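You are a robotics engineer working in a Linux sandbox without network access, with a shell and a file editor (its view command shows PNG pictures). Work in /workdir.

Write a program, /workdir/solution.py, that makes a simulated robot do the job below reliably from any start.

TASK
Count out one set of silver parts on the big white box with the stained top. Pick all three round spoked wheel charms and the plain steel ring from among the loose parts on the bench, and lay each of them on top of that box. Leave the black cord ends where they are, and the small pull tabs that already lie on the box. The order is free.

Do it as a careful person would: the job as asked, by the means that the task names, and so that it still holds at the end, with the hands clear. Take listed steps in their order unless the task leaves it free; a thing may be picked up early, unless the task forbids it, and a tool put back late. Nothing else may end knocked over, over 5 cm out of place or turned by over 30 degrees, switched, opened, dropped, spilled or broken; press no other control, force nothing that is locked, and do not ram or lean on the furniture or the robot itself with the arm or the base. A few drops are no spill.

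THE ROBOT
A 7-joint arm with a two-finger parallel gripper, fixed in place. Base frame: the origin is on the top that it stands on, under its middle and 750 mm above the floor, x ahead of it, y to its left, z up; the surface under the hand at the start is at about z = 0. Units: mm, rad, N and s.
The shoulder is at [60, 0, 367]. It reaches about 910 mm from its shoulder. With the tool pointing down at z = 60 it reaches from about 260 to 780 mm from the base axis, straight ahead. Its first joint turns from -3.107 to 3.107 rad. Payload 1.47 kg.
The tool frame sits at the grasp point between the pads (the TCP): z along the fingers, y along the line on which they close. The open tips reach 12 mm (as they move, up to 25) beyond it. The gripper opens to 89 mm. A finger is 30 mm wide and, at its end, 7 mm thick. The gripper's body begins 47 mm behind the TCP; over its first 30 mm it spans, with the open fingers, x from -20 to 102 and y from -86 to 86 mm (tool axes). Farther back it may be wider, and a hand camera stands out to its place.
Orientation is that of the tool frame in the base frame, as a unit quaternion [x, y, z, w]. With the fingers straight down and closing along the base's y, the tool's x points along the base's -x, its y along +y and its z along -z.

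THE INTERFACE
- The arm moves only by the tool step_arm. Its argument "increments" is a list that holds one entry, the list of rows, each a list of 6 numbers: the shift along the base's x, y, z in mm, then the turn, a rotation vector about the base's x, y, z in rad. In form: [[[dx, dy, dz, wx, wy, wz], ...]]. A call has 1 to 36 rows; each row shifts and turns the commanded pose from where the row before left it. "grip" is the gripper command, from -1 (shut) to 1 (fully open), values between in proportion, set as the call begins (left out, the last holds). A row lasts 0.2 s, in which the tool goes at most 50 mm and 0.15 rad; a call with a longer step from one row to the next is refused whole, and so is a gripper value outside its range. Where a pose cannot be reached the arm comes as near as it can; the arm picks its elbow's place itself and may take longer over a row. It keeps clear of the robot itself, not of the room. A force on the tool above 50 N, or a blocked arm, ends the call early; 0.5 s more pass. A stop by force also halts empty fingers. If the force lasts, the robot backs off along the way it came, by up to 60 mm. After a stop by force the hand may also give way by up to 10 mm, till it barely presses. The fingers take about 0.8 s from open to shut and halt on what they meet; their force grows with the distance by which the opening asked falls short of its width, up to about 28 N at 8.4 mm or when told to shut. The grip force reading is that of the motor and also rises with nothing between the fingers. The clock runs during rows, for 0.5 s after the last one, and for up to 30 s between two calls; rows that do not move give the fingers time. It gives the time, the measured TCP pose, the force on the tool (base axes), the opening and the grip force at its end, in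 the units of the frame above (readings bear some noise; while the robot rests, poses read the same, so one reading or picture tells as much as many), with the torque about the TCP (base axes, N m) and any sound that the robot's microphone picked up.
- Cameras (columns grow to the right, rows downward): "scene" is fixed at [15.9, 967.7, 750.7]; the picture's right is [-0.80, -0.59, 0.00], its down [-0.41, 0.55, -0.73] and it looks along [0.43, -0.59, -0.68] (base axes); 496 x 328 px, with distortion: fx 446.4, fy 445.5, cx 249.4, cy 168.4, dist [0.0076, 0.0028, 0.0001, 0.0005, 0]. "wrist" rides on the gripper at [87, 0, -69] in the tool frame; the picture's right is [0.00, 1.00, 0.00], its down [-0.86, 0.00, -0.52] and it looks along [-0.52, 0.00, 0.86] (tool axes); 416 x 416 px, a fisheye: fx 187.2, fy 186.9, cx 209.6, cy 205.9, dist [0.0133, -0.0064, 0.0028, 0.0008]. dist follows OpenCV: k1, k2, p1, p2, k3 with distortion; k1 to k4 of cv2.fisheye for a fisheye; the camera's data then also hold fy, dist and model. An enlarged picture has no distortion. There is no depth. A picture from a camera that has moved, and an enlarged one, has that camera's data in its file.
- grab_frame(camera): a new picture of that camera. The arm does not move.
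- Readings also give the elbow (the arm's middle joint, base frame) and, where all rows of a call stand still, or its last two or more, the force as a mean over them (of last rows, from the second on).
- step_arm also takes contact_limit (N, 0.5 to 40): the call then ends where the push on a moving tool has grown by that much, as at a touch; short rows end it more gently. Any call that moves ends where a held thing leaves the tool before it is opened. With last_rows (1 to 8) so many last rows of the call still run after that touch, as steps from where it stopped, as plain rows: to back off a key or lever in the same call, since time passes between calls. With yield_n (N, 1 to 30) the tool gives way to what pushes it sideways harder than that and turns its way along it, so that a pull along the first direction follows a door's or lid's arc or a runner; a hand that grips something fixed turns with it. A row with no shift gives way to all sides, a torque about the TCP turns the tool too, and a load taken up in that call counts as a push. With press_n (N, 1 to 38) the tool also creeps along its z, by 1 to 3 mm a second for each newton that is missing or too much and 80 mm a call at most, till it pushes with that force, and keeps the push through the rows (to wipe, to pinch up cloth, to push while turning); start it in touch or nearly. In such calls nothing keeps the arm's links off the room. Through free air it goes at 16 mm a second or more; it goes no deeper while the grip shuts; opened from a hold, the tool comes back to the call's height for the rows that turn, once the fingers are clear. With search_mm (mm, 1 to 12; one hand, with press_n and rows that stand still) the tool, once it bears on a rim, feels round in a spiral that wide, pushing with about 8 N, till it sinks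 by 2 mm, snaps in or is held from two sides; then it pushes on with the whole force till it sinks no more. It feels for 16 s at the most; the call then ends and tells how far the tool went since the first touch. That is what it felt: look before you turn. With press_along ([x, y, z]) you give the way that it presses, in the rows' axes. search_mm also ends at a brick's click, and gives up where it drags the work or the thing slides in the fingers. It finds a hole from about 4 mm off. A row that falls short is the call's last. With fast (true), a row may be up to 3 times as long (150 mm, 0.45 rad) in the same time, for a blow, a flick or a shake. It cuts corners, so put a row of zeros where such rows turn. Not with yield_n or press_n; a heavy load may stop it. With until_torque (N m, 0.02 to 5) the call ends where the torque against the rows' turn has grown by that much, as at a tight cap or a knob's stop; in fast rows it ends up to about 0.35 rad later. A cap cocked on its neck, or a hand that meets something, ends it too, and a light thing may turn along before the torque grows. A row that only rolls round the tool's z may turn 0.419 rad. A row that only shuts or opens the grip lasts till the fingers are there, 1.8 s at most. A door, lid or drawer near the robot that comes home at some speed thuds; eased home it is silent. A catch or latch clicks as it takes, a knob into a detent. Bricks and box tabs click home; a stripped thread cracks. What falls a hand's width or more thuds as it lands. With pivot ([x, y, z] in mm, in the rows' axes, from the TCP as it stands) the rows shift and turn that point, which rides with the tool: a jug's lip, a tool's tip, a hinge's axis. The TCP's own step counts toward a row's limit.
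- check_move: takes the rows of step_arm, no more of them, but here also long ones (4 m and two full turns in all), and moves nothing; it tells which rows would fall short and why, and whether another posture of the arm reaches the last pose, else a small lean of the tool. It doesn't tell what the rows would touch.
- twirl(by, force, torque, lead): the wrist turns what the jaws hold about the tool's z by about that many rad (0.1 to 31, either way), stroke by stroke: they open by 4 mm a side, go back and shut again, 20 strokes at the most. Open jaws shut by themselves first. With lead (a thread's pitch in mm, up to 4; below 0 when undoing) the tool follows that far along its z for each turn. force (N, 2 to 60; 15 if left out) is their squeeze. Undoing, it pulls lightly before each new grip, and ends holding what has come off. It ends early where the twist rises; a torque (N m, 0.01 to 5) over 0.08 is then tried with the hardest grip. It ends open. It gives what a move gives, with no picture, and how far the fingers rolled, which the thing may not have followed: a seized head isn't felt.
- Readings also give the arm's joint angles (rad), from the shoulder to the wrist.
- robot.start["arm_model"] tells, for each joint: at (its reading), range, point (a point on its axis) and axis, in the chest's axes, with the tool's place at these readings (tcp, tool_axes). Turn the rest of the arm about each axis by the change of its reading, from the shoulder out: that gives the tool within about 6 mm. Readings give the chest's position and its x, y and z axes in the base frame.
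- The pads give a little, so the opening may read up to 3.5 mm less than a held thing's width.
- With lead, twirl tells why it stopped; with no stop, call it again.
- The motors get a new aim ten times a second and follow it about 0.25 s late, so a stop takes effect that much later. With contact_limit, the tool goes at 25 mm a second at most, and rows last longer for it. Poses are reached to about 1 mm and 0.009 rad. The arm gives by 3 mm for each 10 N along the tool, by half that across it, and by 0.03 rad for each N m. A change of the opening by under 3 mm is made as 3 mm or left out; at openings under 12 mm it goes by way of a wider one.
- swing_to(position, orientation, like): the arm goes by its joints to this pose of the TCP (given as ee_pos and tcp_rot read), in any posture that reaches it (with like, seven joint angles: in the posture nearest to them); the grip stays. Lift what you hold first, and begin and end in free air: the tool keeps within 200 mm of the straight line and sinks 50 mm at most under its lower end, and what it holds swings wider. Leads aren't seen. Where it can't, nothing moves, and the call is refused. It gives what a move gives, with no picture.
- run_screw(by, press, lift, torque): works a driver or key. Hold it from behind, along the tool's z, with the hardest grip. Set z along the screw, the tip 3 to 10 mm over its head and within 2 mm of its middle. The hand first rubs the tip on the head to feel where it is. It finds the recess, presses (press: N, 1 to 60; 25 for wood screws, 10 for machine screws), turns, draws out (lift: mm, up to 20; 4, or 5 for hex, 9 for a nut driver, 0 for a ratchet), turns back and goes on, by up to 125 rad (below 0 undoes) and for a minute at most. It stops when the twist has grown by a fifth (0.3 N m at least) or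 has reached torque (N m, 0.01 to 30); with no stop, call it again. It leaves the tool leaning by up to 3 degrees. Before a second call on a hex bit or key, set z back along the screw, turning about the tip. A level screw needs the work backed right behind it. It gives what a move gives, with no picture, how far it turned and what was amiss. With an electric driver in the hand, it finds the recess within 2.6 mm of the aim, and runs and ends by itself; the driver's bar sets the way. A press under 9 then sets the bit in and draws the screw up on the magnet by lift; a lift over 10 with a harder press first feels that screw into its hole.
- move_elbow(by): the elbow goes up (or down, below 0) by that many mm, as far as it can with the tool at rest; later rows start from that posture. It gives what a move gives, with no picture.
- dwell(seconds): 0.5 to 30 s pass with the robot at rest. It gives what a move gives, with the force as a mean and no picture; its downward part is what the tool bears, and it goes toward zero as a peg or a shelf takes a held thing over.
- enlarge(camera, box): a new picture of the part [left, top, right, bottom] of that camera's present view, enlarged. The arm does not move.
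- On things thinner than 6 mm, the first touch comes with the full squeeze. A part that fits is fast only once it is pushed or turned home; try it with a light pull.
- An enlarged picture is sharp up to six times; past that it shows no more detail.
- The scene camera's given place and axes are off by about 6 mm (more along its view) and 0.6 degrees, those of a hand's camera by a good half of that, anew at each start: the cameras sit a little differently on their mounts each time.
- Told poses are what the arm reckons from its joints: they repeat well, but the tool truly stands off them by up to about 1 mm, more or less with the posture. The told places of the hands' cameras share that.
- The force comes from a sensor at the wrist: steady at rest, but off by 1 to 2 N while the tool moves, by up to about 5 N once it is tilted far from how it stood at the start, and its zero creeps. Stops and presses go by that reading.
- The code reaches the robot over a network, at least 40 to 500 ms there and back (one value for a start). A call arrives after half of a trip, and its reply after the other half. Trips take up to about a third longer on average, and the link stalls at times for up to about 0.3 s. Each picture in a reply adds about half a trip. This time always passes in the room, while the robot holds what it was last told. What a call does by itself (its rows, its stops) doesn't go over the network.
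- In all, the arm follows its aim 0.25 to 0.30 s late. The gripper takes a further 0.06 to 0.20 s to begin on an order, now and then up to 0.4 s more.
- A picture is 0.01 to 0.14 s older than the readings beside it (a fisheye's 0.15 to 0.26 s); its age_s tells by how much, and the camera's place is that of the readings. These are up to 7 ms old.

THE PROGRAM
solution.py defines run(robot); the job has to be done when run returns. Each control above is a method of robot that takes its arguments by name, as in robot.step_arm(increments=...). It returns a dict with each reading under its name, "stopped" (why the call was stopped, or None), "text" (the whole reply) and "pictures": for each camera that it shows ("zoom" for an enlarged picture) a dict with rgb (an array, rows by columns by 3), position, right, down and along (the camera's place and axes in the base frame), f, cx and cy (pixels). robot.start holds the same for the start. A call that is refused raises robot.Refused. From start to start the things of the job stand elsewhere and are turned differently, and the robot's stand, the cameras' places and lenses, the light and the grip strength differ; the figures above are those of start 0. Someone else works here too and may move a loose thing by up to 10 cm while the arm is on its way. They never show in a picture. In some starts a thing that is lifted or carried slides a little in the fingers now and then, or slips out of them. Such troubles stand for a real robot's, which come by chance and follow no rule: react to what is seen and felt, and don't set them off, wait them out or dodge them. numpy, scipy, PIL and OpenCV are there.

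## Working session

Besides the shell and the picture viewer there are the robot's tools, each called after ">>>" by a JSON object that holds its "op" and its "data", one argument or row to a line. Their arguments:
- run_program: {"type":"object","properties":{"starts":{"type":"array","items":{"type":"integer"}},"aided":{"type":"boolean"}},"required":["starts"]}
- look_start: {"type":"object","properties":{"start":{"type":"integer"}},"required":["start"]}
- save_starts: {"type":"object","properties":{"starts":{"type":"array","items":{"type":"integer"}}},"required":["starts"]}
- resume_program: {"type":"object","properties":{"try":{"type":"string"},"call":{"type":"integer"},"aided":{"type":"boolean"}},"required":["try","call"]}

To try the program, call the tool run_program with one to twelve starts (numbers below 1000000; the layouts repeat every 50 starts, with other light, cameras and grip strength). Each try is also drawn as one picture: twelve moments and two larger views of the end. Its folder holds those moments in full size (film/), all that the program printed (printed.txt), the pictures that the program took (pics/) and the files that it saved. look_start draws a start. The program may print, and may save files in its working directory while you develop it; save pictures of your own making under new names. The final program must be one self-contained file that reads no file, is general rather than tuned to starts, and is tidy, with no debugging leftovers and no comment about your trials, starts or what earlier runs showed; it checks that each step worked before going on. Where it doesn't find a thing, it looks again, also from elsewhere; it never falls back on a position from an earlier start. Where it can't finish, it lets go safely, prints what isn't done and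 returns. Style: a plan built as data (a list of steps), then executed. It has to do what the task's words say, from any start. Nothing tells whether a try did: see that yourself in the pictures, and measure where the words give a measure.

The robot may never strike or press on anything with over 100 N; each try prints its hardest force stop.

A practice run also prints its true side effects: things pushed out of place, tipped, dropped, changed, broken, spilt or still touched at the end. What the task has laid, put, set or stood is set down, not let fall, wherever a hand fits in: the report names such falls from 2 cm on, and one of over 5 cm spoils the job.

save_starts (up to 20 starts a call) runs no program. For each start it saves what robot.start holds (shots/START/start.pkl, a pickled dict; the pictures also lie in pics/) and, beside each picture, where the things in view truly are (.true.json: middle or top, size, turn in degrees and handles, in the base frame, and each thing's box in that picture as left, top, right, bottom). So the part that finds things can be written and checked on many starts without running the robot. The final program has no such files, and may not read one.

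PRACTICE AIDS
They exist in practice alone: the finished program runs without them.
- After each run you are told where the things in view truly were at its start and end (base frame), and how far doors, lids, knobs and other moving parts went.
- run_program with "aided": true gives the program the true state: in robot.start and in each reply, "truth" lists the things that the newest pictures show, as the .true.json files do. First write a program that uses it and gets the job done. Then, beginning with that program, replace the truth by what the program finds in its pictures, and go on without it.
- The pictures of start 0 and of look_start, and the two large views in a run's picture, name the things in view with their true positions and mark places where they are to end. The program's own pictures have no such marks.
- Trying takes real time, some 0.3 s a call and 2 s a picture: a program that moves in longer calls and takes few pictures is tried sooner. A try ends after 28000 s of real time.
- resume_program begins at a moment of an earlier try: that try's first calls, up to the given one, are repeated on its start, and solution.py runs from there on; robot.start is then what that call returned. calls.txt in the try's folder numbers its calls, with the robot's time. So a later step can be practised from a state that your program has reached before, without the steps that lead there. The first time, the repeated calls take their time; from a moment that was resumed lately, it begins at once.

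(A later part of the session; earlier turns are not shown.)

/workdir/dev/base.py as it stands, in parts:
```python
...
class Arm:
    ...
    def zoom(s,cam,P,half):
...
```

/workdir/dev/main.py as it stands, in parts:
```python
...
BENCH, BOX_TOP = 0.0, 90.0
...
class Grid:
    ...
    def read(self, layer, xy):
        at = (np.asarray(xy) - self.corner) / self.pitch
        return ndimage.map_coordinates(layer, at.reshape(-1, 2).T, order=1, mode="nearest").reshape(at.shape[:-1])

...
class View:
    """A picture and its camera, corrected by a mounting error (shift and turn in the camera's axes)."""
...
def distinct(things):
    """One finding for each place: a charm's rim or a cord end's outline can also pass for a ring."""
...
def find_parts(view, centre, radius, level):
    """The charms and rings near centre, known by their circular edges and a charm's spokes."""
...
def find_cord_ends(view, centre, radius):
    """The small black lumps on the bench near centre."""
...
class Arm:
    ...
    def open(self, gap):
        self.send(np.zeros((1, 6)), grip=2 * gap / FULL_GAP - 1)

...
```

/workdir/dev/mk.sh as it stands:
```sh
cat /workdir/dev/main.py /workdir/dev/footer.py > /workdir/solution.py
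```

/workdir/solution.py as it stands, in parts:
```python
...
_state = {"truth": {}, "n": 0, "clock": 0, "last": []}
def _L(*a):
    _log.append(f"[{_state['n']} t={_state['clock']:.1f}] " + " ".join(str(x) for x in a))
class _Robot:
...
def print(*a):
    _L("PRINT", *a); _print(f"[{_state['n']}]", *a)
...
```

>>> {"op": "run_program", "data": {
  "starts": [3,9],
  "aided": true
}}

```text
start 3: the program ran to its end; ended at 484 s after 221 calls; force stops 0; side effects: none; picture: runs/027_start3/film.png
truly, at the start (base frame, mm): wheel charm middle [339.0, 480.0, 2.0], turned 46.0 degrees; white counting box top top [671.0, 651.0, 90.0], turned -93.0 degrees; wheel charm middle [366.0, 639.0, 2.0], turned 74.0 degrees; wheel charm middle [431.0, 249.0, 2.0], turned -27.0 degrees; steel ring middle [450.0, 382.0, 2.0], turned -78.0 degrees; cord end middle [270.0, 400.0, 5.0], turned -50.0 degrees; cord end middle [380.0, 530.0, 5.0], turned -90.0 degrees
truly, at the end (base frame, mm): wheel charm middle [629.0, 579.0, 92.0], turned 39.0 degrees; white counting box top top [671.0, 651.0, 90.0], turned -93.0 degrees; wheel charm middle [587.0, 606.0, 92.0], turned 76.0 degrees; wheel charm middle [658.0, 608.0, 92.0], turned -41.0 degrees; steel ring middle [582.0, 567.0, 92.0], turned -81.0 degrees; cord end middle [270.0, 400.0, 5.0], turned -50.0 degrees; long zip puller middle [560.0, 341.0, 17.0], turned 2.0 degrees; cord end middle [569.0, 287.0, 9.0], turned 36.0 degrees; cord end middle [575.0, 261.0, 9.0], turned -50.0 degrees; cord end middle [570.0, 317.0, 9.0], turned -89.0 degrees; cord end middle [574.0, 303.0, 9.0], turned 24.0 degrees; zip pull tab middle [585.0, 266.0, 14.0], turned 9.0 degrees; cord end middle [579.0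, 279.0, 9.0], turned 44.0 degrees; zip pull tab middle [582.0, 317.0, 15.0], turned -137.0 degrees; zip pull tab middle [556.0, 382.0, 11.0], turned -162.0 degrees; cord end middle [566.0, 354.0, 9.0], turned -4.0 degrees
[60] lay steel ring 1 of 1 on the box: the steel ring is not between the fingers
[97] lay steel ring 1 of 1 on the box: the steel ring was not caught by the fingers
[221] steel ring: 1 of 1 on the box
[221] wheel charm: 3 of 3 on the box
calls 221 clock 483.5 slides 2

start 9: the program ran to its end; ended at 486 s after 222 calls; force stops 0; side effects: none; picture: runs/027_start9/film.png
truly, at the start (base frame, mm): wheel charm middle [445.0, 545.0, 2.0], turned -92.0 degrees; white counting box top top [671.0, 651.0, 90.0], turned -93.0 degrees; wheel charm middle [394.0, 241.0, 2.0], turned -80.0 degrees; wheel charm middle [418.0, 318.0, 2.0], turned -133.0 degrees; steel ring middle [329.0, 286.0, 2.0], turned 88.0 degrees; cord end middle [270.0, 400.0, 5.0], turned -50.0 degrees; cord end middle [380.0, 530.0, 5.0], turned -90.0 degrees; long zip puller middle [560.0, 341.0, 17.0], turned 2.0 degrees; zip pull tab middle [582.0, 317.0, 15.0], turned -137.0 degrees; teardrop zip puller middle [581.0, 374.0, 14.0], turned -148.0 degrees
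truly, at the end (base frame, mm): wheel charm middle [648.0, 598.0, 92.0], turned -92.0 degrees; white counting box top top [671.0, 651.0, 90.0], turned -93.0 degrees; wheel charm middle [622.0, 564.0, 92.0], turned -79.0 degrees; wheel charm middle [590.0, 621.0, 92.0], turned -162.0 degrees; steel ring middle [584.0, 581.0, 92.0], turned 87.0 degrees; cord end middle [270.0, 400.0, 5.0], turned -50.0 degrees; long zip puller middle [560.0, 341.0, 17.0], turned 2.0 degrees; cord end middle [569.0, 287.0, 9.0], turned 36.0 degrees; cord end middle [550.0, 363.0, 9.0], turned 72.0 degrees; cord end middle [575.0, 261.0, 9.0], turned -50.0 degrees; cord end middle [570.0, 317.0, 9.0], turned -89.0 degrees; cord end middle [574.0, 303.0, 9.0], turned 24.0 degrees; zip pull tab middle [585.0, 266.0, 14.0], turned 9.0 degrees; cord end middle [579.0, 279.0, 9.0], turned 44.0 degrees; zip pull tab middle [582.0, 317.0, 15.0], turned -137.0 degrees; cord end middle [545.0, 393.0, 9.0], turned 77.0 degrees
[60] lay steel ring 1 of 1 on the box: the steel ring is not between the fingers
[122] lay wheel charm 1 of 3 on the box: the wheel charm was not caught by the fingers
[164] lay wheel charm 2 of 3 on the box: the wheel charm was not caught by the fingers
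[222] steel ring: 1 of 1 on the box
[222] wheel charm: 3 of 3 on the box
calls 222 clock 485.5 slides 1
```

```bash
cd /workdir; python3 - <<'EOF'
import ast,re,collections
s=open('dev/main.py').read(); t=ast.parse(s)
defs=set()
for n in ast.walk(t):
    if isinstance(n,(ast.FunctionDef,ast.ClassDef)): defs.add(n.name)
    if isinstance(n,(ast.Import,ast.ImportFrom)): defs|={a.asname or a.name for a in n.names}
    if isinstance(n,ast.Name) and isinstance(n.ctx,ast.Store): defs.add(n.id)
    if isinstance(n,ast.Attribute) and isinstance(n.ctx,ast.Store): defs.add(n.attr)
print([d for d in defs if len(re.findall(r'\b'+d+r'\b',s))<2])
EOF
grep -n "truth\|open(\"\|pickle\|print(" dev/main.py; cp dev/main.py solution.py; cp dev/main.py dev/main_v7.py; md5sum solution.py
```

```text
[]
1068:                print(f"{step.name}: {setback}")
1076:            print("Not done:", step.name)
1081:        print(f"{kind}: {laid} of {count} on the box" + ("" if laid == count else " - the job is not done"))
92a3966142d10c47795787a835ed1f94  solution.py
```

>>> {"op": "run_program", "data": {
  "starts": [20,21,22,23,24,25,26,27,28,29]
}}

```text
start 20: the program ran to its end; ended at 344 s after 156 calls; force stops 0; side effects: none; picture: runs/028_start20/film.png
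truly, at the start (base frame, mm): wheel charm middle [369.0, 455.0, 2.0], turned 155.0 degrees; white counting box top top [723.0, 340.0, 90.0], turned -138.0 degrees; wheel charm middle [409.0, 331.0, 2.0], turned 42.0 degrees; wheel charm middle [420.0, 522.0, 2.0], turned -2.0 degrees; steel ring middle [474.0, 421.0, 2.0], turned -173.0 degrees; zip pull tab middle [617.0, 276.0, 91.0], turned -65.0 degrees; cord end middle [452.0, 246.0, 9.0], turned 32.0 degrees; cord end middle [430.0, 235.0, 9.0], turned 39.0 degrees; zip pull tab middle [451.0, 230.0, 11.0], turned 153.0 degrees; zip pull tab middle [505.0, 260.0, 14.0], turned 97.0 degrees; zip pull tab middle [452.0, 206.0, 16.0], turned -70.0 degrees; long zip puller middle [425.0, 199.0, 17.0], turned -43.0 degrees; zip pull tab middle [488.0, 222.0, 16.0], turned 125.0 degrees; cord end middle [431.0, 460.0, 5.0], turned -135.0 degrees; teardrop zip puller middle [463.0, 207.0, 14.0], turned 167.0 degrees; zip pull tab middle [489.0, 234.0, 9.0], turned 145.0 degrees
truly, at the end (base frame, mm): wheel charm middle [609.0, 350.0, 92.0], turned 155.0 degrees; white counting box top top [723.0, 340.0, 90.0], turned -138.0 degrees; wheel charm middle [693.0, 322.0, 92.0], turned 28.0 degrees; wheel charm middle [642.0, 378.0, 92.0], turned -3.0 degrees; steel ring middle [579.0, 328.0, 92.0], turned 110.0 degrees; open parts carton middle [526.0, 135.0, 72.0], turned -135.0 degrees; zip pull tab middle [414.0, 118.0, 16.0], turned -160.0 degrees; zip pull tab middle [423.0, 166.0, 15.0], turned 178.0 degrees; zip pull tab middle [441.0, 168.0, 16.0], turned -35.0 degrees; zip pull tab middle [426.0, 118.0, 15.0], turned 119.0 degrees; zip pull tab middle [389.0, 128.0, 14.0], turned -36.0 degrees; long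 zip puller middle [425.0, 199.0, 17.0], turned -43.0 degrees; long zip puller middle [461.0, 173.0, 18.0], turned -20.0 degrees; zip pull tab middle [441.0, 155.0, 13.0], turned -17.0 degrees; teardrop zip puller middle [442.0, 144.0, 12.0], turned 35.0 degrees; zip pull tab middle [414.0, 199.0, 14.0], turned 19.0 degrees
steel ring: 1 of 1 on the box
wheel charm: 3 of 3 on the box

start 21: the program ran to its end; ended at 281 s after 156 calls; force stops 0; side effects: none; picture: runs/028_start21/film.png
truly, at the start (base frame, mm): wheel charm middle [336.0, 536.0, 2.0], turned 70.0 degrees; white counting box top top [671.0, 652.0, 90.0], turned -93.0 degrees; wheel charm middle [390.0, 590.0, 2.0], turned 2.0 degrees; wheel charm middle [410.0, 248.0, 2.0], turned -48.0 degrees; steel ring middle [332.0, 292.0, 2.0], turned 10.0 degrees; long zip puller middle [604.0, 348.0, 18.0], turned 25.0 degrees; cord end middle [270.0, 400.0, 5.0], turned -50.0 degrees; zip pull tab middle [628.0, 334.0, 15.0], turned -33.0 degrees; zip pull tab middle [630.0, 312.0, 10.0], turned -1.0 degrees; open parts carton middle [677.0, 367.0, 72.0], turned -90.0 degrees; zip pull tab middle [641.0, 350.0, 16.0], turned 32.0 degrees; zip pull tab middle [643.0, 283.0, 15.0], turned 39.0 degrees; zip pull tab middle [641.0, 532.0, 91.0], turned -20.0 degrees; zip pull tab middle [633.0, 401.0, 13.0], turned 174.0 degrees; zip pull tab middle [651.0, 340.0, 14.0], turned -36.0 degrees; cord end middle [644.0, 321.0, 9.0], turned -2.0 degrees
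truly, at the end (base frame, mm): wheel charm middle [591.0, 644.0, 92.0], turned 98.0 degrees; white counting box top top [671.0, 652.0, 90.0], turned -93.0 degrees; wheel charm middle [589.0, 600.0, 92.0], turned 4.0 degrees; wheel charm middle [634.0, 578.0, 92.0], turned -48.0 degrees; steel ring middle [583.0, 565.0, 92.0], turned 11.0 degrees; cord end middle [270.0, 400.0, 5.0], turned -50.0 degrees; long zip puller middle [560.0, 342.0, 17.0], turned 2.0 degrees; cord end middle [569.0, 287.0, 9.0], turned 36.0 degrees; cord end middle [575.0, 261.0, 9.0], turned -50.0 degrees; cord end middle [570.0, 317.0, 9.0], turned -89.0 degrees; cord end middle [574.0, 303.0, 9.0], turned 24.0 degrees; zip pull tab middle [585.0, 266.0, 14.0], turned 9.0 degrees; cord end middle [579.0, 280.0, 9.0], turned 44.0 degrees; zip pull tab middle [582.0, 317.0, 15.0], turned -137.0 degrees; cord end middle [566.0, 354.0, 9.0], turned -4.0 degrees; zip pull tab middle [556.0, 382.0, 11.0], turned -162.0 degrees
steel ring: 1 of 1 on the box
wheel charm: 3 of 3 on the box

start 22: the program ran to its end; ended at 270 s after 142 calls; force stops 0; side effects: none; picture: runs/028_start22/film.png
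truly, at the start (base frame, mm): wheel charm middle [404.0, 249.0, 2.0], turned -93.0 degrees; white counting box top top [671.0, 651.0, 90.0], turned -93.0 degrees; wheel charm middle [427.0, 303.0, 2.0], turned 10.0 degrees; wheel charm middle [373.0, 306.0, 2.0], turned -61.0 degrees; steel ring middle [353.0, 581.0, 2.0], turned 47.0 degrees; small glue bottle middle [590.0, 113.0, 9.0], turned -109.0 degrees; blue tissue pack middle [714.0, 120.0, 23.0]; long zip puller middle [604.0, 348.0, 18.0], turned 25.0 degrees; zip pull tab middle [628.0, 334.0, 15.0], turned -33.0 degrees; zip pull tab middle [684.0, 273.0, 14.0], turned -130.0 degrees; long zip puller middle [608.0, 363.0, 14.0], turned -62.0 degrees; zip pull tab middle [641.0, 350.0, 16.0], turned 32.0 degrees; zip pull tab middle [708.0, 276.0, 14.0], turned -105.0 degrees; open parts carton middle [677.0, 367.0, 72.0], turned -90.0 degrees; zip pull tab middle [699.0, 299.0, 14.0], turned -176.0 degrees; zip pull tab middle [682.0, 330.0, 15.0], turned 33.0 degrees
truly, at the end (base frame, mm): wheel charm middle [654.0, 602.0, 92.0], turned -108.0 degrees; white counting box top top [671.0, 651.0, 90.0], turned -93.0 degrees; wheel charm middle [601.0, 613.0, 92.0], turned -95.0 degrees; wheel charm middle [623.0, 562.0, 92.0], turned -63.0 degrees; steel ring middle [583.0, 580.0, 92.0], turned 47.0 degrees; cord end middle [270.0, 400.0, 5.0], turned -50.0 degrees; long zip puller middle [560.0, 341.0, 17.0], turned 2.0 degrees; cord end middle [569.0, 287.0, 9.0], turned 36.0 degrees; cord end middle [575.0, 261.0, 9.0], turned -50.0 degrees; cord end middle [570.0, 317.0, 9.0], turned -89.0 degrees; cord end middle [574.0, 303.0, 9.0], turned 24.0 degrees; zip pull tab middle [585.0, 266.0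, 14.0], turned 9.0 degrees; cord end middle [579.0, 279.0, 9.0], turned 44.0 degrees; zip pull tab middle [582.0, 317.0, 15.0], turned -137.0 degrees; zip pull tab middle [556.0, 382.0, 11.0], turned -162.0 degrees; cord end middle [566.0, 354.0, 9.0], turned -4.0 degrees
steel ring: 1 of 1 on the box
wheel charm: 3 of 3 on the box

start 23: the program ran to its end; ended at 650 s after 331 calls; force stops 0; side effects: stray cord end was pushed out of place; picture: runs/028_start23/film.png
truly, at the start (base frame, mm): wheel charm middle [430.0, 7.0, 2.0], turned -110.0 degrees; white counting box top top [935.0, -14.0, 90.0], turned -138.0 degrees; wheel charm middle [736.0, 203.0, 2.0], turned 164.0 degrees; wheel charm middle [388.0, -33.0, 2.0], turned 31.0 degrees; steel ring middle [600.0, 119.0, 2.0], turned -18.0 degrees
truly, at the end (base frame, mm): wheel charm middle [848.0, -43.0, 92.0], turned -81.0 degrees; white counting box top top [935.0, -14.0, 90.0], turned -138.0 degrees; wheel charm middle [828.0, 3.0, 92.0], turned -180.0 degrees; wheel charm middle [862.0, 30.0, 92.0], turned 76.0 degrees; steel ring middle [798.0, -20.0, 92.0], turned -8.0 degrees; cord end middle [474.0, 92.0, 5.0], turned -95.0 degrees; cord end middle [620.0, 23.0, 5.0], turned -144.0 degrees; long zip puller middle [638.0, -155.0, 17.0], turned -43.0 degrees; zip pull tab middle [663.0, -123.0, 11.0], turned 153.0 degrees; cord end middle [627.0, -179.0, 9.0], turned -134.0 degrees; cord end middle [651.0, -150.0, 9.0], turned -49.0 degrees; zip pull tab middle [664.0, -147.0, 16.0], turned -70.0 degrees; cord end middle [620.0, -192.0, 9.0], turned -21.0 degrees; zip pull tab middle [636.0, -187.0, 15.0], turned 178.0 degrees; cord end middle [607.0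, -211.0, 9.0], turned -1.0 degrees; teardrop zip puller middle [675.0, -146.0, 14.0], turned 167.0 degrees
lay steel ring 1 of 1 on the box: stopped in row 12: the held thing left the tool; the commanded pose is now the measured one
lay steel ring 1 of 1 on the box: stopped in row 7: the held thing left the tool; the commanded pose is now the measured one
lay steel ring 1 of 1 on the box: stopped in row 5: the held thing left the tool; the commanded pose is now the measured one
lay wheel charm 3 of 3 on the box: stopped in row 8: the held thing left the tool; the commanded pose is now the measured one
steel ring: 1 of 1 on the box
wheel charm: 3 of 3 on the box

start 24: the program ran to its end; ended at 320 s after 158 calls; force stops 0; side effects: none; picture: runs/028_start24/film.png
truly, at the start (base frame, mm): wheel charm middle [347.0, 248.0, 2.0], turned -155.0 degrees; white counting box top top [671.0, 652.0, 90.0], turned -93.0 degrees; wheel charm middle [328.0, 630.0, 2.0], turned -142.0 degrees; wheel charm middle [428.0, 270.0, 2.0], turned -111.0 degrees; steel ring middle [312.0, 525.0, 2.0], turned 8.0 degrees; small glue bottle middle [590.0, 113.0, 9.0], turned -109.0 degrees; zip pull tab middle [585.0, 266.0, 14.0], turned 9.0 degrees; zip pull tab middle [609.0, 276.0, 16.0], turned -115.0 degrees; long zip puller middle [560.0, 342.0, 17.0], turned 2.0 degrees; zip pull tab middle [593.0, 331.0, 16.0], turned 10.0 degrees; teardrop zip puller middle [611.0, 314.0, 12.0], turned 80.0 degrees; zip pull tab middle [643.0, 283.0, 15.0], turned 39.0 degrees; zip pull tab middle [574.0, 365.0, 16.0], turned -25.0 degrees; zip pull tab middle [630.0, 312.0, 10.0], turned -1.0 degrees; long zip puller middle [604.0, 348.0, 18.0], turned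 25.0 degrees; zip pull tab middle [556.0, 382.0, 11.0], turned -162.0 degrees
truly, at the end (base frame, mm): wheel charm middle [644.0, 609.0, 92.0], turned -171.0 degrees; white counting box top top [671.0, 652.0, 90.0], turned -93.0 degrees; wheel charm middle [587.0, 611.0, 92.0], turned -139.0 degrees; wheel charm middle [636.0, 567.0, 92.0], turned 176.0 degrees; steel ring middle [580.0, 567.0, 92.0], turned 8.0 degrees; cord end middle [270.0, 400.0, 5.0], turned -50.0 degrees; long zip puller middle [560.0, 342.0, 17.0], turned 2.0 degrees; cord end middle [569.0, 287.0, 9.0], turned 36.0 degrees; cord end middle [575.0, 261.0, 9.0], turned -50.0 degrees; cord end middle [570.0, 317.0, 9.0], turned -89.0 degrees; cord end middle [574.0, 303.0, 9.0], turned 24.0 degrees; zip pull tab middle [585.0, 266.0, 14.0], turned 9.0 degrees; cord end middle [579.0, 280.0, 9.0], turned 44.0 degrees; zip pull tab middle [582.0, 317.0, 15.0], turned -137.0 degrees; zip pull tab middle [556.0, 382.0, 11.0], turned -162.0 degrees; cord end middle [566.0, 354.0, 9.0], turned -4.0 degrees
steel ring: 1 of 1 on the box
wheel charm: 3 of 3 on the box

start 25: the program ran to its end; ended at 263 s after 152 calls; force stops 0; side effects: none; picture: runs/028_start25/film.png
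truly, at the start (base frame, mm): wheel charm middle [321.0, 383.0, 2.0], turned -83.0 degrees; white counting box top top [671.0, 651.0, 90.0], turned -93.0 degrees; wheel charm middle [385.0, 267.0, 2.0], turned 12.0 degrees; wheel charm middle [307.0, 461.0, 2.0], turned 22.0 degrees; steel ring middle [374.0, 428.0, 2.0], turned 178.0 degrees; cord end middle [270.0, 400.0, 5.0], turned -50.0 degrees; cord end middle [380.0, 530.0, 5.0], turned -90.0 degrees; cord end middle [538.0, 371.0, 9.0], turned 84.0 degrees; cord end middle [550.0, 363.0, 9.0], turned 72.0 degrees; cord end middle [545.0, 393.0, 9.0], turned 77.0 degrees; zip pull tab middle [556.0, 382.0, 11.0], turned -162.0 degrees; cord end middle [543.0, 413.0, 9.0], turned 25.0 degrees; zip pull tab middle [574.0, 365.0, 16.0], turned -25.0 degrees; cord end middle [564.0, 383.0, 9.0], turned 57.0 degrees; cord end middle [570.0, 367.0, 9.0], turned 4.0 degrees; teardrop zip puller middle [581.0, 374.0, 14.0], turned -148.0 degrees
truly, at the end (base frame, mm): wheel charm middle [590.0, 661.0, 92.0], turned -56.0 degrees; white counting box top top [671.0, 651.0, 90.0], turned -93.0 degrees; wheel charm middle [635.0, 568.0, 92.0], turned 11.0 degrees; wheel charm middle [587.0, 614.0, 92.0], turned 20.0 degrees; steel ring middle [583.0, 580.0, 92.0], turned 179.0 degrees; cord end middle [270.0, 400.0, 5.0], turned -50.0 degrees; cord end middle [538.0, 371.0, 9.0], turned 84.0 degrees; long zip puller middle [560.0, 341.0, 17.0], turned 2.0 degrees; cord end middle [569.0, 287.0, 9.0], turned 36.0 degrees; cord end middle [550.0, 363.0, 9.0], turned 72.0 degrees; cord end middle [575.0, 261.0, 9.0], turned -50.0 degrees; cord end middle [570.0, 317.0, 9.0], turned -89.0 degrees; cord end middle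 [574.0, 303.0, 9.0], turned 24.0 degrees; zip pull tab middle [585.0, 266.0, 14.0], turned 9.0 degrees; cord end middle [579.0, 279.0, 9.0], turned 44.0 degrees; zip pull tab middle [582.0, 317.0, 15.0], turned -137.0 degrees
steel ring: 1 of 1 on the box
wheel charm: 3 of 3 on the box

start 26: the program ran to its end; ended at 395 s after 204 calls; force stops 0; side effects: none; picture: runs/028_start26/film.png
truly, at the start (base frame, mm): wheel charm middle [385.0, 223.0, 2.0], turned 126.0 degrees; white counting box top top [671.0, 651.0, 90.0], turned -93.0 degrees; wheel charm middle [442.0, 429.0, 2.0], turned -135.0 degrees; wheel charm middle [309.0, 516.0, 2.0], turned 10.0 degrees; steel ring middle [390.0, 647.0, 2.0], turned -165.0 degrees; small glue bottle middle [590.0, 113.0, 9.0], turned -109.0 degrees; blue tissue pack middle [714.0, 120.0, 23.0]; zip pull tab middle [609.0, 276.0, 16.0], turned -115.0 degrees; zip pull tab middle [643.0, 283.0, 15.0], turned 39.0 degrees; cord end middle [671.0, 256.0, 9.0], turned 73.0 degrees; zip pull tab middle [655.0, 291.0, 14.0], turned -5.0 degrees; zip pull tab middle [630.0, 312.0, 10.0], turned -1.0 degrees; zip pull tab middle [684.0, 273.0, 14.0], turned -130.0 degrees; zip pull tab middle [628.0, 334.0, 15.0], turned -33.0 degrees; long zip puller middle [604.0, 348.0, 18.0], turned 25.0 degrees; zip pull tab middle [670.0, 310.0, 14.0], turned -106.0 degrees
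truly, at the end (base frame, mm): wheel charm middle [650.0, 594.0, 92.0], turned 123.0 degrees; white counting box top top [671.0, 651.0, 90.0], turned -93.0 degrees; wheel charm middle [588.0, 617.0, 92.0], turned -131.0 degrees; wheel charm middle [617.0, 564.0, 92.0], turned 4.0 degrees; steel ring middle [581.0, 581.0, 92.0], turned -165.0 degrees; cord end middle [270.0, 400.0, 5.0], turned -50.0 degrees; long zip puller middle [560.0, 341.0, 17.0], turned 2.0 degrees; cord end middle [569.0, 287.0, 9.0], turned 36.0 degrees; cord end middle [575.0, 261.0, 9.0], turned -50.0 degrees; cord end middle [570.0, 317.0, 9.0], turned -89.0 degrees; cord end middle [574.0, 303.0, 9.0], turned 24.0 degrees; zip pull tab middle [585.0, 266.0, 14.0], turned 9.0 degrees; cord end middle [579.0, 279.0, 9.0], turned 44.0 degrees; zip pull tab middle [582.0, 317.0, 15.0], turned -137.0 degrees; zip pull tab middle [556.0, 382.0, 11.0], turned -162.0 degrees; cord end middle [566.0, 354.0, 9.0], turned -4.0 degrees
steel ring: 1 of 1 on the box
wheel charm: 3 of 3 on the box

start 27: the program ran to its end; ended at 465 s after 225 calls; force stops 0; side effects: none; picture: runs/028_start27/film.png
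truly, at the start (base frame, mm): wheel charm middle [467.0, 410.0, 2.0], turned -147.0 degrees; white counting box top top [723.0, 340.0, 90.0], turned -138.0 degrees; wheel charm middle [382.0, 527.0, 2.0], turned 123.0 degrees; wheel charm middle [271.0, 198.0, 2.0], turned -40.0 degrees; steel ring middle [554.0, 521.0, 2.0], turned 30.0 degrees; open parts carton middle [526.0, 135.0, 72.0], turned -135.0 degrees; zip pull tab middle [484.0, 49.0, 14.0], turned -150.0 degrees; zip pull tab middle [465.0, 63.0, 14.0], turned -175.0 degrees; zip pull tab middle [494.0, 71.0, 14.0], turned 139.0 degrees; zip pull tab middle [507.0, 52.0, 14.0], turned 52.0 degrees; zip pull tab middle [533.0, 25.0, 18.0], turned 75.0 degrees; cord end middle [492.0, 36.0, 9.0], turned -2.0 degrees; zip pull tab middle [525.0, 23.0, 14.0], turned -104.0 degrees; zip pull tab middle [457.0, 97.0, 14.0], turned -50.0 degrees; zip pull tab middle [443.0, 99.0, 15.0], turned -6.0 degrees; zip pull tab middle [481.0, 100.0, 14.0], turned -151.0 degrees
truly, at the end (base frame, mm): wheel charm middle [588.0, 327.0, 92.0], turned -178.0 degrees; white counting box top top [723.0, 340.0, 90.0], turned -138.0 degrees; wheel charm middle [618.0, 354.0, 92.0], turned 136.0 degrees; wheel charm middle [636.0, 310.0, 92.0], turned -131.0 degrees; steel ring middle [643.0, 383.0, 92.0], turned 29.0 degrees; open parts carton middle [526.0, 135.0, 72.0], turned -135.0 degrees; zip pull tab middle [414.0, 118.0, 16.0], turned -160.0 degrees; zip pull tab middle [423.0, 166.0, 15.0], turned 178.0 degrees; zip pull tab middle [441.0, 168.0, 16.0], turned -35.0 degrees; zip pull tab middle [426.0, 118.0, 15.0], turned 119.0 degrees; zip pull tab middle [389.0, 128.0, 14.0], turned -36.0 degrees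; long zip puller middle [425.0, 199.0, 17.0], turned -43.0 degrees; long zip puller middle [461.0, 173.0, 18.0], turned -20.0 degrees; zip pull tab middle [441.0, 155.0, 13.0], turned -17.0 degrees; teardrop zip puller middle [442.0, 144.0, 12.0], turned 35.0 degrees; zip pull tab middle [414.0, 199.0, 14.0], turned 19.0 degrees
steel ring: 1 of 1 on the box
wheel charm: 3 of 3 on the box

start 28: the program ran to its end; ended at 320 s after 176 calls; force stops 0; side effects: none; picture: runs/028_start28/film.png
truly, at the start (base frame, mm): wheel charm middle [296.0, 250.0, 2.0], turned 70.0 degrees; white counting box top top [723.0, 340.0, 90.0], turned -138.0 degrees; wheel charm middle [533.0, 533.0, 2.0], turned 19.0 degrees; wheel charm middle [247.0, 346.0, 2.0], turned -140.0 degrees; steel ring middle [368.0, 463.0, 2.0], turned -155.0 degrees; cord end middle [262.0, 445.0, 5.0], turned -95.0 degrees; cord end middle [431.0, 460.0, 5.0], turned -135.0 degrees; cord end middle [385.0, 166.0, 9.0], turned 7.0 degrees; long zip puller middle [425.0, 199.0, 17.0], turned -43.0 degrees; cord end middle [393.0, 154.0, 9.0], turned -9.0 degrees; zip pull tab middle [452.0, 206.0, 16.0], turned -70.0 degrees; cord end middle [395.0, 142.0, 9.0], turned -1.0 degrees; zip pull tab middle [389.0, 128.0, 14.0], turned -36.0 degrees; teardrop zip puller middle [463.0, 207.0, 14.0], turned 167.0 degrees; zip pull tab middle [441.0, 168.0, 16.0], turned -35.0 degrees; cord end middle [384.0, 111.0, 9.0], turned -33.0 degrees
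truly, at the end (base frame, mm): wheel charm middle [696.0, 321.0, 92.0], turned 63.0 degrees; white counting box top top [723.0, 340.0, 90.0], turned -138.0 degrees; wheel charm middle [637.0, 369.0, 92.0], turned 19.0 degrees; wheel charm middle [621.0, 328.0, 92.0], turned -141.0 degrees; steel ring middle [584.0, 328.0, 92.0], turned -154.0 degrees; open parts carton middle [526.0, 134.0, 72.0], turned -135.0 degrees; zip pull tab middle [414.0, 118.0, 16.0], turned -160.0 degrees; zip pull tab middle [423.0, 166.0, 15.0], turned 178.0 degrees; zip pull tab middle [441.0, 168.0, 16.0], turned -35.0 degrees; zip pull tab middle [426.0, 118.0, 15.0], turned 119.0 degrees; zip pull tab middle [389.0, 128.0, 14.0], turned -36.0 degrees; long zip puller middle [425.0, 199.0, 17.0], turned -43.0 degrees; long zip puller middle [461.0, 173.0, 18.0], turned -20.0 degrees; zip pull tab middle [442.0, 155.0, 13.0], turned -17.0 degrees; teardrop zip puller middle [442.0, 144.0, 12.0], turned 35.0 degrees; zip pull tab middle [414.0, 199.0, 14.0], turned 19.0 degrees
steel ring: 1 of 1 on the box
wheel charm: 3 of 3 on the box

start 29: the program ran to its end; ended at 309 s after 148 calls; force stops 0; side effects: none; picture: runs/028_start29/film.png
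truly, at the start (base frame, mm): wheel charm middle [415.0, 368.0, 2.0], turned -138.0 degrees; white counting box top top [688.0, 305.0, 90.0], turned -138.0 degrees; wheel charm middle [480.0, 490.0, 2.0], turned 48.0 degrees; wheel charm middle [365.0, 489.0, 2.0], turned 159.0 degrees; steel ring middle [509.0, 444.0, 2.0], turned 120.0 degrees; cord end middle [226.0, 410.0, 5.0], turned -95.0 degrees; cord end middle [396.0, 424.0, 5.0], turned -135.0 degrees
truly, at the end (base frame, mm): wheel charm middle [551.0, 291.0, 92.0], turned 175.0 degrees; white counting box top top [688.0, 305.0, 90.0], turned -138.0 degrees; wheel charm middle [637.0, 369.0, 92.0], turned 47.0 degrees; wheel charm middle [649.0, 319.0, 92.0], turned 159.0 degrees; steel ring middle [607.0, 347.0, 92.0], turned 120.0 degrees; open parts carton middle [491.0, 99.0, 72.0], turned -135.0 degrees; long zip puller middle [426.0, 137.0, 18.0], turned -20.0 degrees; zip pull tab middle [406.0, 133.0, 16.0], turned -35.0 degrees; long zip puller middle [390.0, 164.0, 17.0], turned -43.0 degrees; zip pull tab middle [416.0, 171.0, 16.0], turned -70.0 degrees; zip pull tab middle [388.0, 131.0, 15.0], turned 178.0 degrees; long zip puller middle [439.0, 145.0, 14.0], turned -107.0 degrees; zip pull tab middle [433.0, 110.0, 15.0], turned -78.0 degrees; zip pull tab middle [406.0, 120.0, 13.0], turned -17.0 degrees; teardrop zip puller middle [428.0, 172.0, 14.0], turned 167.0 degrees; zip pull tab middle [453.0, 112.0, 16.0], turned -13.0 degrees
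steel ring: 1 of 1 on the box
wheel charm: 3 of 3 on the box
```

View /workdir/runs/028_start23/film.png

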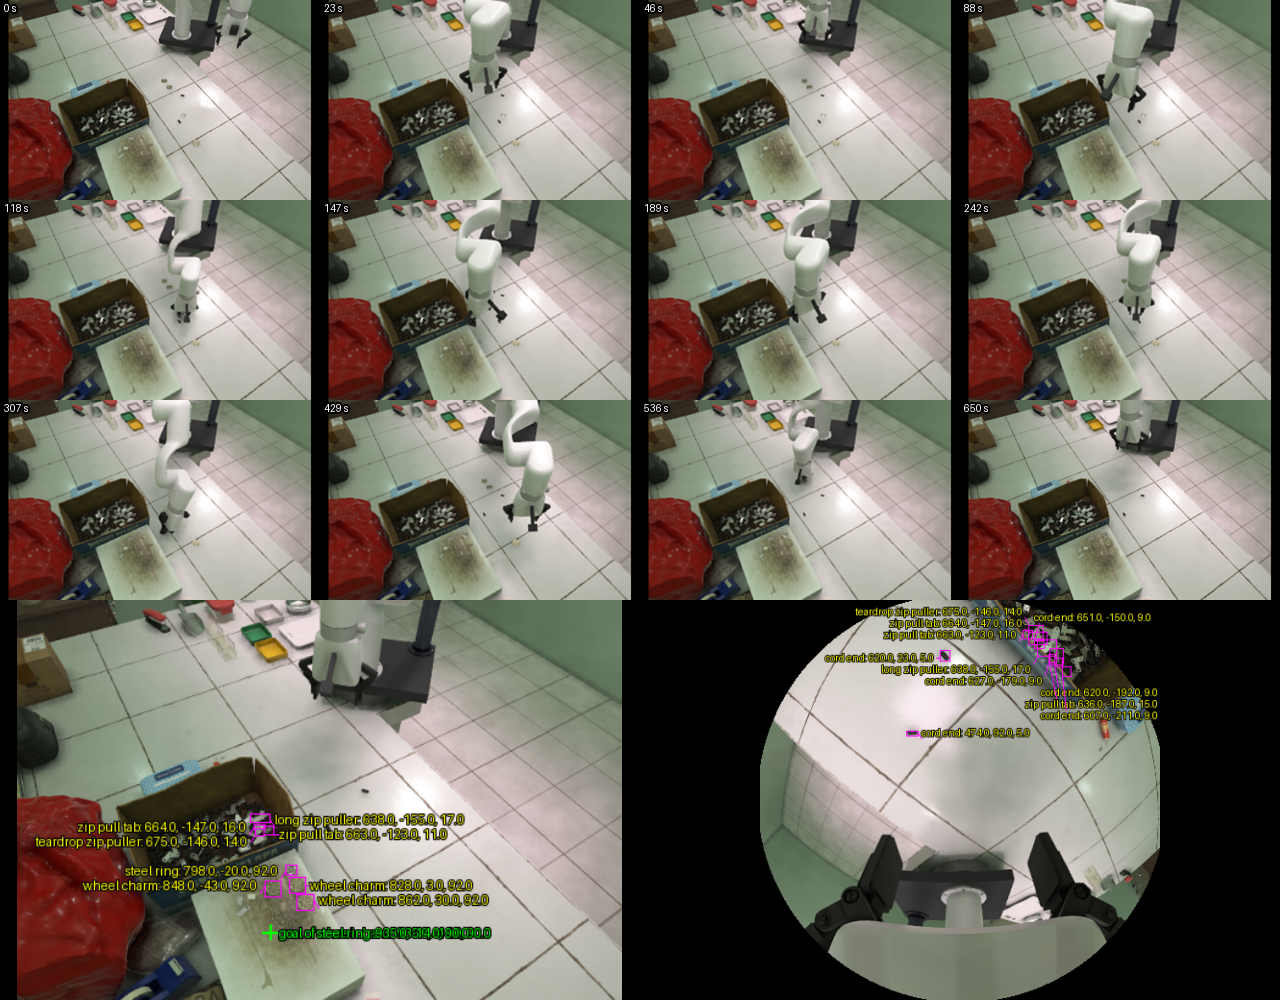

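```bash
cd /workdir; ls runs/028_start23/pics/*wrist.png | wc -l; ls runs/028_start23/pics/*.png | xargs -n1 basename | tr '\n' ' '; cat runs/028_start23/printed.txt; sh dev/mk.sh; cat >> solution.py <<'EOF'

_note = _Robot.note
def _note2(s, rep):
    _note(s, rep)
    for t in rep.get("truth", []) or []:
        if t["name"] == "cord end" and t["centre"][2] < 7.5:
            key = tuple(np.round(t["centre"][:2]))
            if key not in _state.setdefault("cords", set()):
                _state["cords"].add(key); _L("CORD", t["centre"], t.get("yaw"))
_Robot.note = _note2
EOF
```

```text
37
000_scene.png 000_wrist.png 001_scene.png 005_wrist.png 006_zoom.png 007_zoom.png 008_zoom.png 012_wrist.png 013_zoom.png 017_wrist.png 018_zoom.png 022_wrist.png 023_zoom.png 027_wrist.png 028_zoom.png 032_wrist.png 033_zoom.png 037_wrist.png 038_zoom.png 042_zoom.png 046_zoom.png 050_zoom.png 054_zoom.png 057_zoom.png 061_zoom.png 065_wrist.png 066_zoom.png 067_zoom.png 068_zoom.png 072_wrist.png 073_zoom.png 080_zoom.png 093_wrist.png 094_zoom.png 096_zoom.png 097_zoom.png 101_wrist.png 102_zoom.png 106_wrist.png 107_zoom.png 125_wrist.png 126_zoom.png 129_wrist.png 130_zoom.png 144_wrist.png 145_zoom.png 148_wrist.png 149_zoom.png 155_zoom.png 168_wrist.png 169_zoom.png 170_zoom.png 171_zoom.png 174_wrist.png 175_zoom.png 179_wrist.png 180_zoom.png 192_wrist.png 193_zoom.png 197_wrist.png 198_zoom.png 204_zoom.png 216_wrist.png 217_zoom.png 218_zoom.png 219_zoom.png 222_wrist.png 223_zoom.png 226_wrist.png 227_zoom.png 233_zoom.png 247_wrist.png 248_zoom.png 249_zoom.png 250_zoom.png 253_wrist.png 254_zoom.png 260_zoom.png 274_wrist.png 275_zoom.png 276_zoom.png 277_zoom.png 280_wrist.png 281_zoom.png 287_zoom.png 301_wrist.png 302_zoom.png 303_zoom.png 304_zoom.png 307_wrist.png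 308_zoom.png 320_wrist.png 321_zoom.png 324_wrist.png 325_zoom.png 331_zoom.png 342_wrist.png 343_zoom.png 344_zoom.png 345_zoom.png 348_wrist.png 349_zoom.png 353_wrist.png 354_zoom.png 359_zoom.png 373_wrist.png 374_zoom.png 375_zoom.png 376_zoom.png lay steel ring 1 of 1 on the box: stopped in row 12: the held thing left the tool; the commanded pose is now the measured one
lay steel ring 1 of 1 on the box: stopped in row 7: the held thing left the tool; the commanded pose is now the measured one
lay steel ring 1 of 1 on the box: stopped in row 5: the held thing left the tool; the commanded pose is now the measured one
lay wheel charm 3 of 3 on the box: stopped in row 8: the held thing left the tool; the commanded pose is now the measured one
steel ring: 1 of 1 on the box
wheel charm: 3 of 3 on the box
```

>>> {"op": "run_program", "data": {
  "starts": [23],
  "aided": true
}}

```text
start 23: the program ran to its end; ended at 342 s after 183 calls; force stops 0; side effects: none; picture: runs/029_start23/film.png
truly, at the start (base frame, mm): wheel charm middle [430.0, 7.0, 2.0], turned -110.0 degrees; white counting box top top [935.0, -14.0, 90.0], turned -138.0 degrees; wheel charm middle [736.0, 203.0, 2.0], turned 164.0 degrees; wheel charm middle [388.0, -33.0, 2.0], turned 31.0 degrees; steel ring middle [600.0, 119.0, 2.0], turned -18.0 degrees
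truly, at the end (base frame, mm): wheel charm middle [866.0, -34.0, 92.0], turned -111.0 degrees; white counting box top top [935.0, -14.0, 90.0], turned -138.0 degrees; wheel charm middle [829.0, -17.0, 92.0], turned 163.0 degrees; wheel charm middle [855.0, 17.0, 92.0], turned 21.0 degrees; steel ring middle [797.0, -22.0, 92.0], turned -82.0 degrees; cord end middle [474.0, 92.0, 5.0], turned -95.0 degrees; cord end middle [643.0, 106.0, 5.0], turned -135.0 degrees; long zip puller middle [638.0, -155.0, 17.0], turned -43.0 degrees; zip pull tab middle [663.0, -123.0, 11.0], turned 153.0 degrees; cord end middle [651.0, -150.0, 9.0], turned -49.0 degrees; zip pull tab middle [664.0, -147.0, 16.0], turned -70.0 degrees; cord end middle [620.0, -192.0, 9.0], turned -21.0 degrees; cord end middle [670.0, -128.0, 9.0], turned 12.0 degrees; zip pull tab middle [636.0, -187.0, 15.0], turned 178.0 degrees; cord end middle [607.0, -211.0, 9.0], turned -1.0 degrees; teardrop zip puller middle [675.0, -146.0, 14.0], turned 167.0 degrees
[69] lay steel ring 1 of 1 on the box: stopped in row 7: the held thing left the tool; the commanded pose is now the measured one
[183] steel ring: 1 of 1 on the box
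[183] wheel charm: 3 of 3 on the box
calls 183 clock 342.1 slides 0
```

```bash
cd /workdir/dev; grep -h "mount\|\] box \|route\|lay \[" ../runs/029_start23/log.txt | cut -c1-260 | head -20; cat > t34.py <<'EOF'
from main import *; from ds import *
import os
np.set_printoptions(precision=0,suppress=True,linewidth=170)
run='../runs/028_start23'
l=[l for l in open('../runs/029_start23/log.txt') if 'mount' in l][0]
me=np.array([float(x) for x in re.findall(r'-?\d+\.\d*',l.split('mount')[1])[:6]]); me[3:]=np.radians(me[3:])
for f in sorted(glob.glob(run+'/pics/*zoom.png')):
    n=int(os.path.basename(f)[:3])
    if n<70 or n>235: continue
    v=View(pic(f),me,False); c=np.array([660.,70])
    t=distinct(find_parts(v,c,150,BENCH)+find_cord_ends(v,c,150))
    print(n,'cam',v.place,[(x.kind[:2],*np.round(x.xy).tolist()) for x in t if x.xy[1]>-60])
EOF
python3 t34.py; sed -n 60,130p ../runs/028_start23/calls.txt | tr '\n' ';'
```

```text
[7 t=10.7] box [930.11 -14.1    0.74] [-4.89 -0.1 ]  tabs 443
[49 t=80.5] mount [-1.61 -3.04  1.47] [ 0.21 -0.08  0.43] 0.43 6
[55 t=87.5] box [933.89 -13.23   0.74] [-1.11  0.77]  tabs 487
[59 t=96.5] lay [799.01 -20.79  91.57   0.5    0.1 ]
[59 t=96.5] route [[598.8, 118.8, 16.0, 0.2, 0.0], [598.9, 49.0, 16.0, 0.2, 0.0], [731.0, 97.0, 17.6, 0.5, 0.1], [761.0, 45.0, 107.6, 0.5, 0.1], [799.0, -20.8, 107.6, 0.5, 0.1]]
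[78 t=129.4] box [932.99 -13.23   0.74] [-2.01  0.77]  tabs 614
[86 t=145.1] lay [798.1  -20.79  91.57   0.5    0.1 ]
[86 t=145.1] route [[647.2, 80.0, 16.0, 1.8, 0.0], [672.7, 79.6, 16.0, 1.8, 0.0], [730.1, 97.0, 17.6, 0.5, 0.1], [760.1, 45.0, 107.6, 0.5, 0.1], [798.1, -20.8, 107.6, 0.5, 0.1]]
[107 t=186.0] box [933.22 -13.23   0.73] [-1.78  0.77] st(795,-22)s0.77e[ 2.4 -0.3] tabs 641
[111 t=196.4] lay [830.27 -18.45  93.88   0.24   0.26]
[111 t=196.4] route [[734.7, 203.0, 16.0, 0.2, 0.0], [760.3, 102.8, 19.9, 0.2, 0.3], [780.3, 68.1, 109.9, 0.2, 0.3], [830.3, -18.5, 109.9, 0.2, 0.3]]
[132 t=234.6] box [933.39 -13.55   0.74] [-1.61  0.45] wh(828,-18)s0.82e[1.8 0.5] st(794,-22)s0.75e[ 2.5 -0.1] tabs 490
[136 t=246.0] lay [865.08 -34.99  95.38  -0.04   0.37]
[136 t=246.0] route [[427.9, 7.6, 16.0, -0.0, 0.0], [787.1, 100.1, 21.4, -0.0, 0.4], [797.1, 82.8, 111.4, -0.0, 0.4], [865.1, -35.0, 111.4, -0.0, 0.4]]
[157 t=285.0] box [933.24 -12.88   0.74] [-1.76  1.12] wh(828,-18)s0.85e[2.3 0.5] wh(864,-34)s0.74e[1.9 0.3] st(794,-22)s0.79e[ 3.1 -0.3] tabs 452
[161 t=296.2] lay [853.23  15.81  94.64   0.28   0.31]
[161 t=296.2] route [[386.3, -32.6, 16.0, 0.3, 0.0], [755.2, 98.1, 20.6, 0.3, 0.3], [785.8, 72.4, 110.6, 0.3, 0.3], [853.2, 15.8, 110.6, 0.3, 0.3]]
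[182 t=333.7] box [933.47 -12.88   0.74] [-1.53  1.12] wh(864,-34)s0.86e[1.6 0.2] wh(853,17)s0.85e[2.2 0. ] wh(827,-18)s0.84e[1.7 0.5] st(794,-22)s0.76e[ 2.9 -0.4] tabs 551
73 cam [681. 137. 270.] [('co', 642.0, 106.0), ('st', 599.0, 119.0)]
80 cam [683. 141. 116.] [('co', 575.0, 144.0), ('st', 600.0, 119.0)]
94 cam [845. -40. 413.] []
96 cam [845. -40. 413.] []
97 cam [845. -40. 413.] []
102 cam [798.  89. 350.] [('co', 641.0, 106.0), ('st', 774.0, 36.0)]
107 cam [786. 118. 270.] [('st', 775.0, 36.0)]
126 cam [798. 122. 270.] [('co', 642.0, 106.0), ('st', 755.0, 48.0)]
130 cam [813. 115. 270.] [('co', 642.0, 106.0), ('st', 755.0, 48.0)]
145 cam [811. 112. 271.] [('co', 642.0, 106.0), ('co', 728.0, -40.0), ('st', 710.0, 90.0)]
149 cam [796. 104. 271.] [('co', 642.0, 106.0), ('st', 710.0, 90.0)]
155 cam [786. 134. 116.] [('co', 680.0, 107.0), ('st', 713.0, 90.0)]
169 cam [839. -10. 413.] [('st', 724.0, 50.0)]
170 cam [839. -10. 413.] [('st', 722.0, 50.0)]
171 cam [839. -10. 413.] []
175 cam [801.  98. 352.] [('co', 641.0, 106.0), ('st', 723.0, 51.0)]
180 cam [801.  91. 270.] [('co', 642.0, 106.0), ('st', 723.0, 51.0)]
193 cam [795. 113. 271.] [('co', 618.0, 22.0), ('st', 637.0, 79.0)]
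198 cam [723.  94. 271.] [('co', 618.0, 22.0), ('st', 637.0, 79.0)]
204 cam [712. 125. 115.] [('co', 610.0, 100.0), ('st', 639.0, 80.0)]
217 cam [845.  22. 413.] []
218 cam [845.  22. 413.] []
219 cam [845.  22. 413.] []
223 cam [818. 147. 351.] [('co', 617.0, 23.0), ('st', 683.0, 108.0)]
227 cam [769. 126. 270.] [('co', 618.0, 22.0), ('st', 684.0, 108.0)]
233 cam [760. 151. 116.] [('co', 655.0, 127.0), ('st', 686.0, 109.0)]
60 103.7 s step_arm;61 105.2 s step_arm;62 112.2 s step_arm;63 113.4 s dwell;64 113.5 s enlarge;65 115.0 s step_arm;66 117.0 s step_arm;67 118.3 s step_arm;68 120.5 s step_arm;69 123.8 s step_arm;70 125.0 s dwell;71 126.1 s step_arm;72 128.0 s step_arm;73 129.6 s step_arm;74 130.9 s dwell;75 131.1 s grab_frame;76 131.9 s enlarge;77 132.5 s enlarge;78 132.8 s enlarge;79 139.0 s step_arm;80 140.2 s dwell;81 140.4 s grab_frame;82 143.0 s enlarge;83 147.2 s step_arm;84 148.4 s dwell;85 148.6 s grab_frame;86 151.5 s enlarge;87 155.5 s step_arm;88 160.2 s step_arm;89 168.2 s step_arm;90 169.1 s step_arm;91 171.0 s step_arm;92 175.6 s step_arm;93 176.7 s step_arm;94 178.4 s step_arm;95 180.4 s step_arm;96 182.1 s step_arm;97 185.1 s swing_to;98 187.6 s step_arm;99 188.7 s dwell;100 188.9 s grab_frame;101 191.7 s enlarge;102 194.0 s step_arm;103 195.2 s dwell;104 195.4 s grab_frame;105 198.3 s enlarge;106 202.8 s step_arm;107 206.8 s step_arm;108 214.5 s step_arm;109 216.4 s step_arm;110 220.2 s step_arm;111 221.1 s step_arm;112 222.7 s step_arm;113 224.4 s step_arm;114 227.6 s step_arm;115 228.8 s dwell;116 229.0 s grab_frame;117 231.8 s enlarge;118 234.1 s step_arm;119 235.3 s dwell;120 235.5 s grab_frame;121 238.5 s enlarge;122 241.6 s step_arm;123 243.1 s step_arm;124 250.2 s step_arm;125 251.4 s dwell;126 251.6 s enlarge;127 253.1 s step_arm;128 255.1 s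 step_arm;129 256.4 s step_arm;130 258.4 s step_arm;
```

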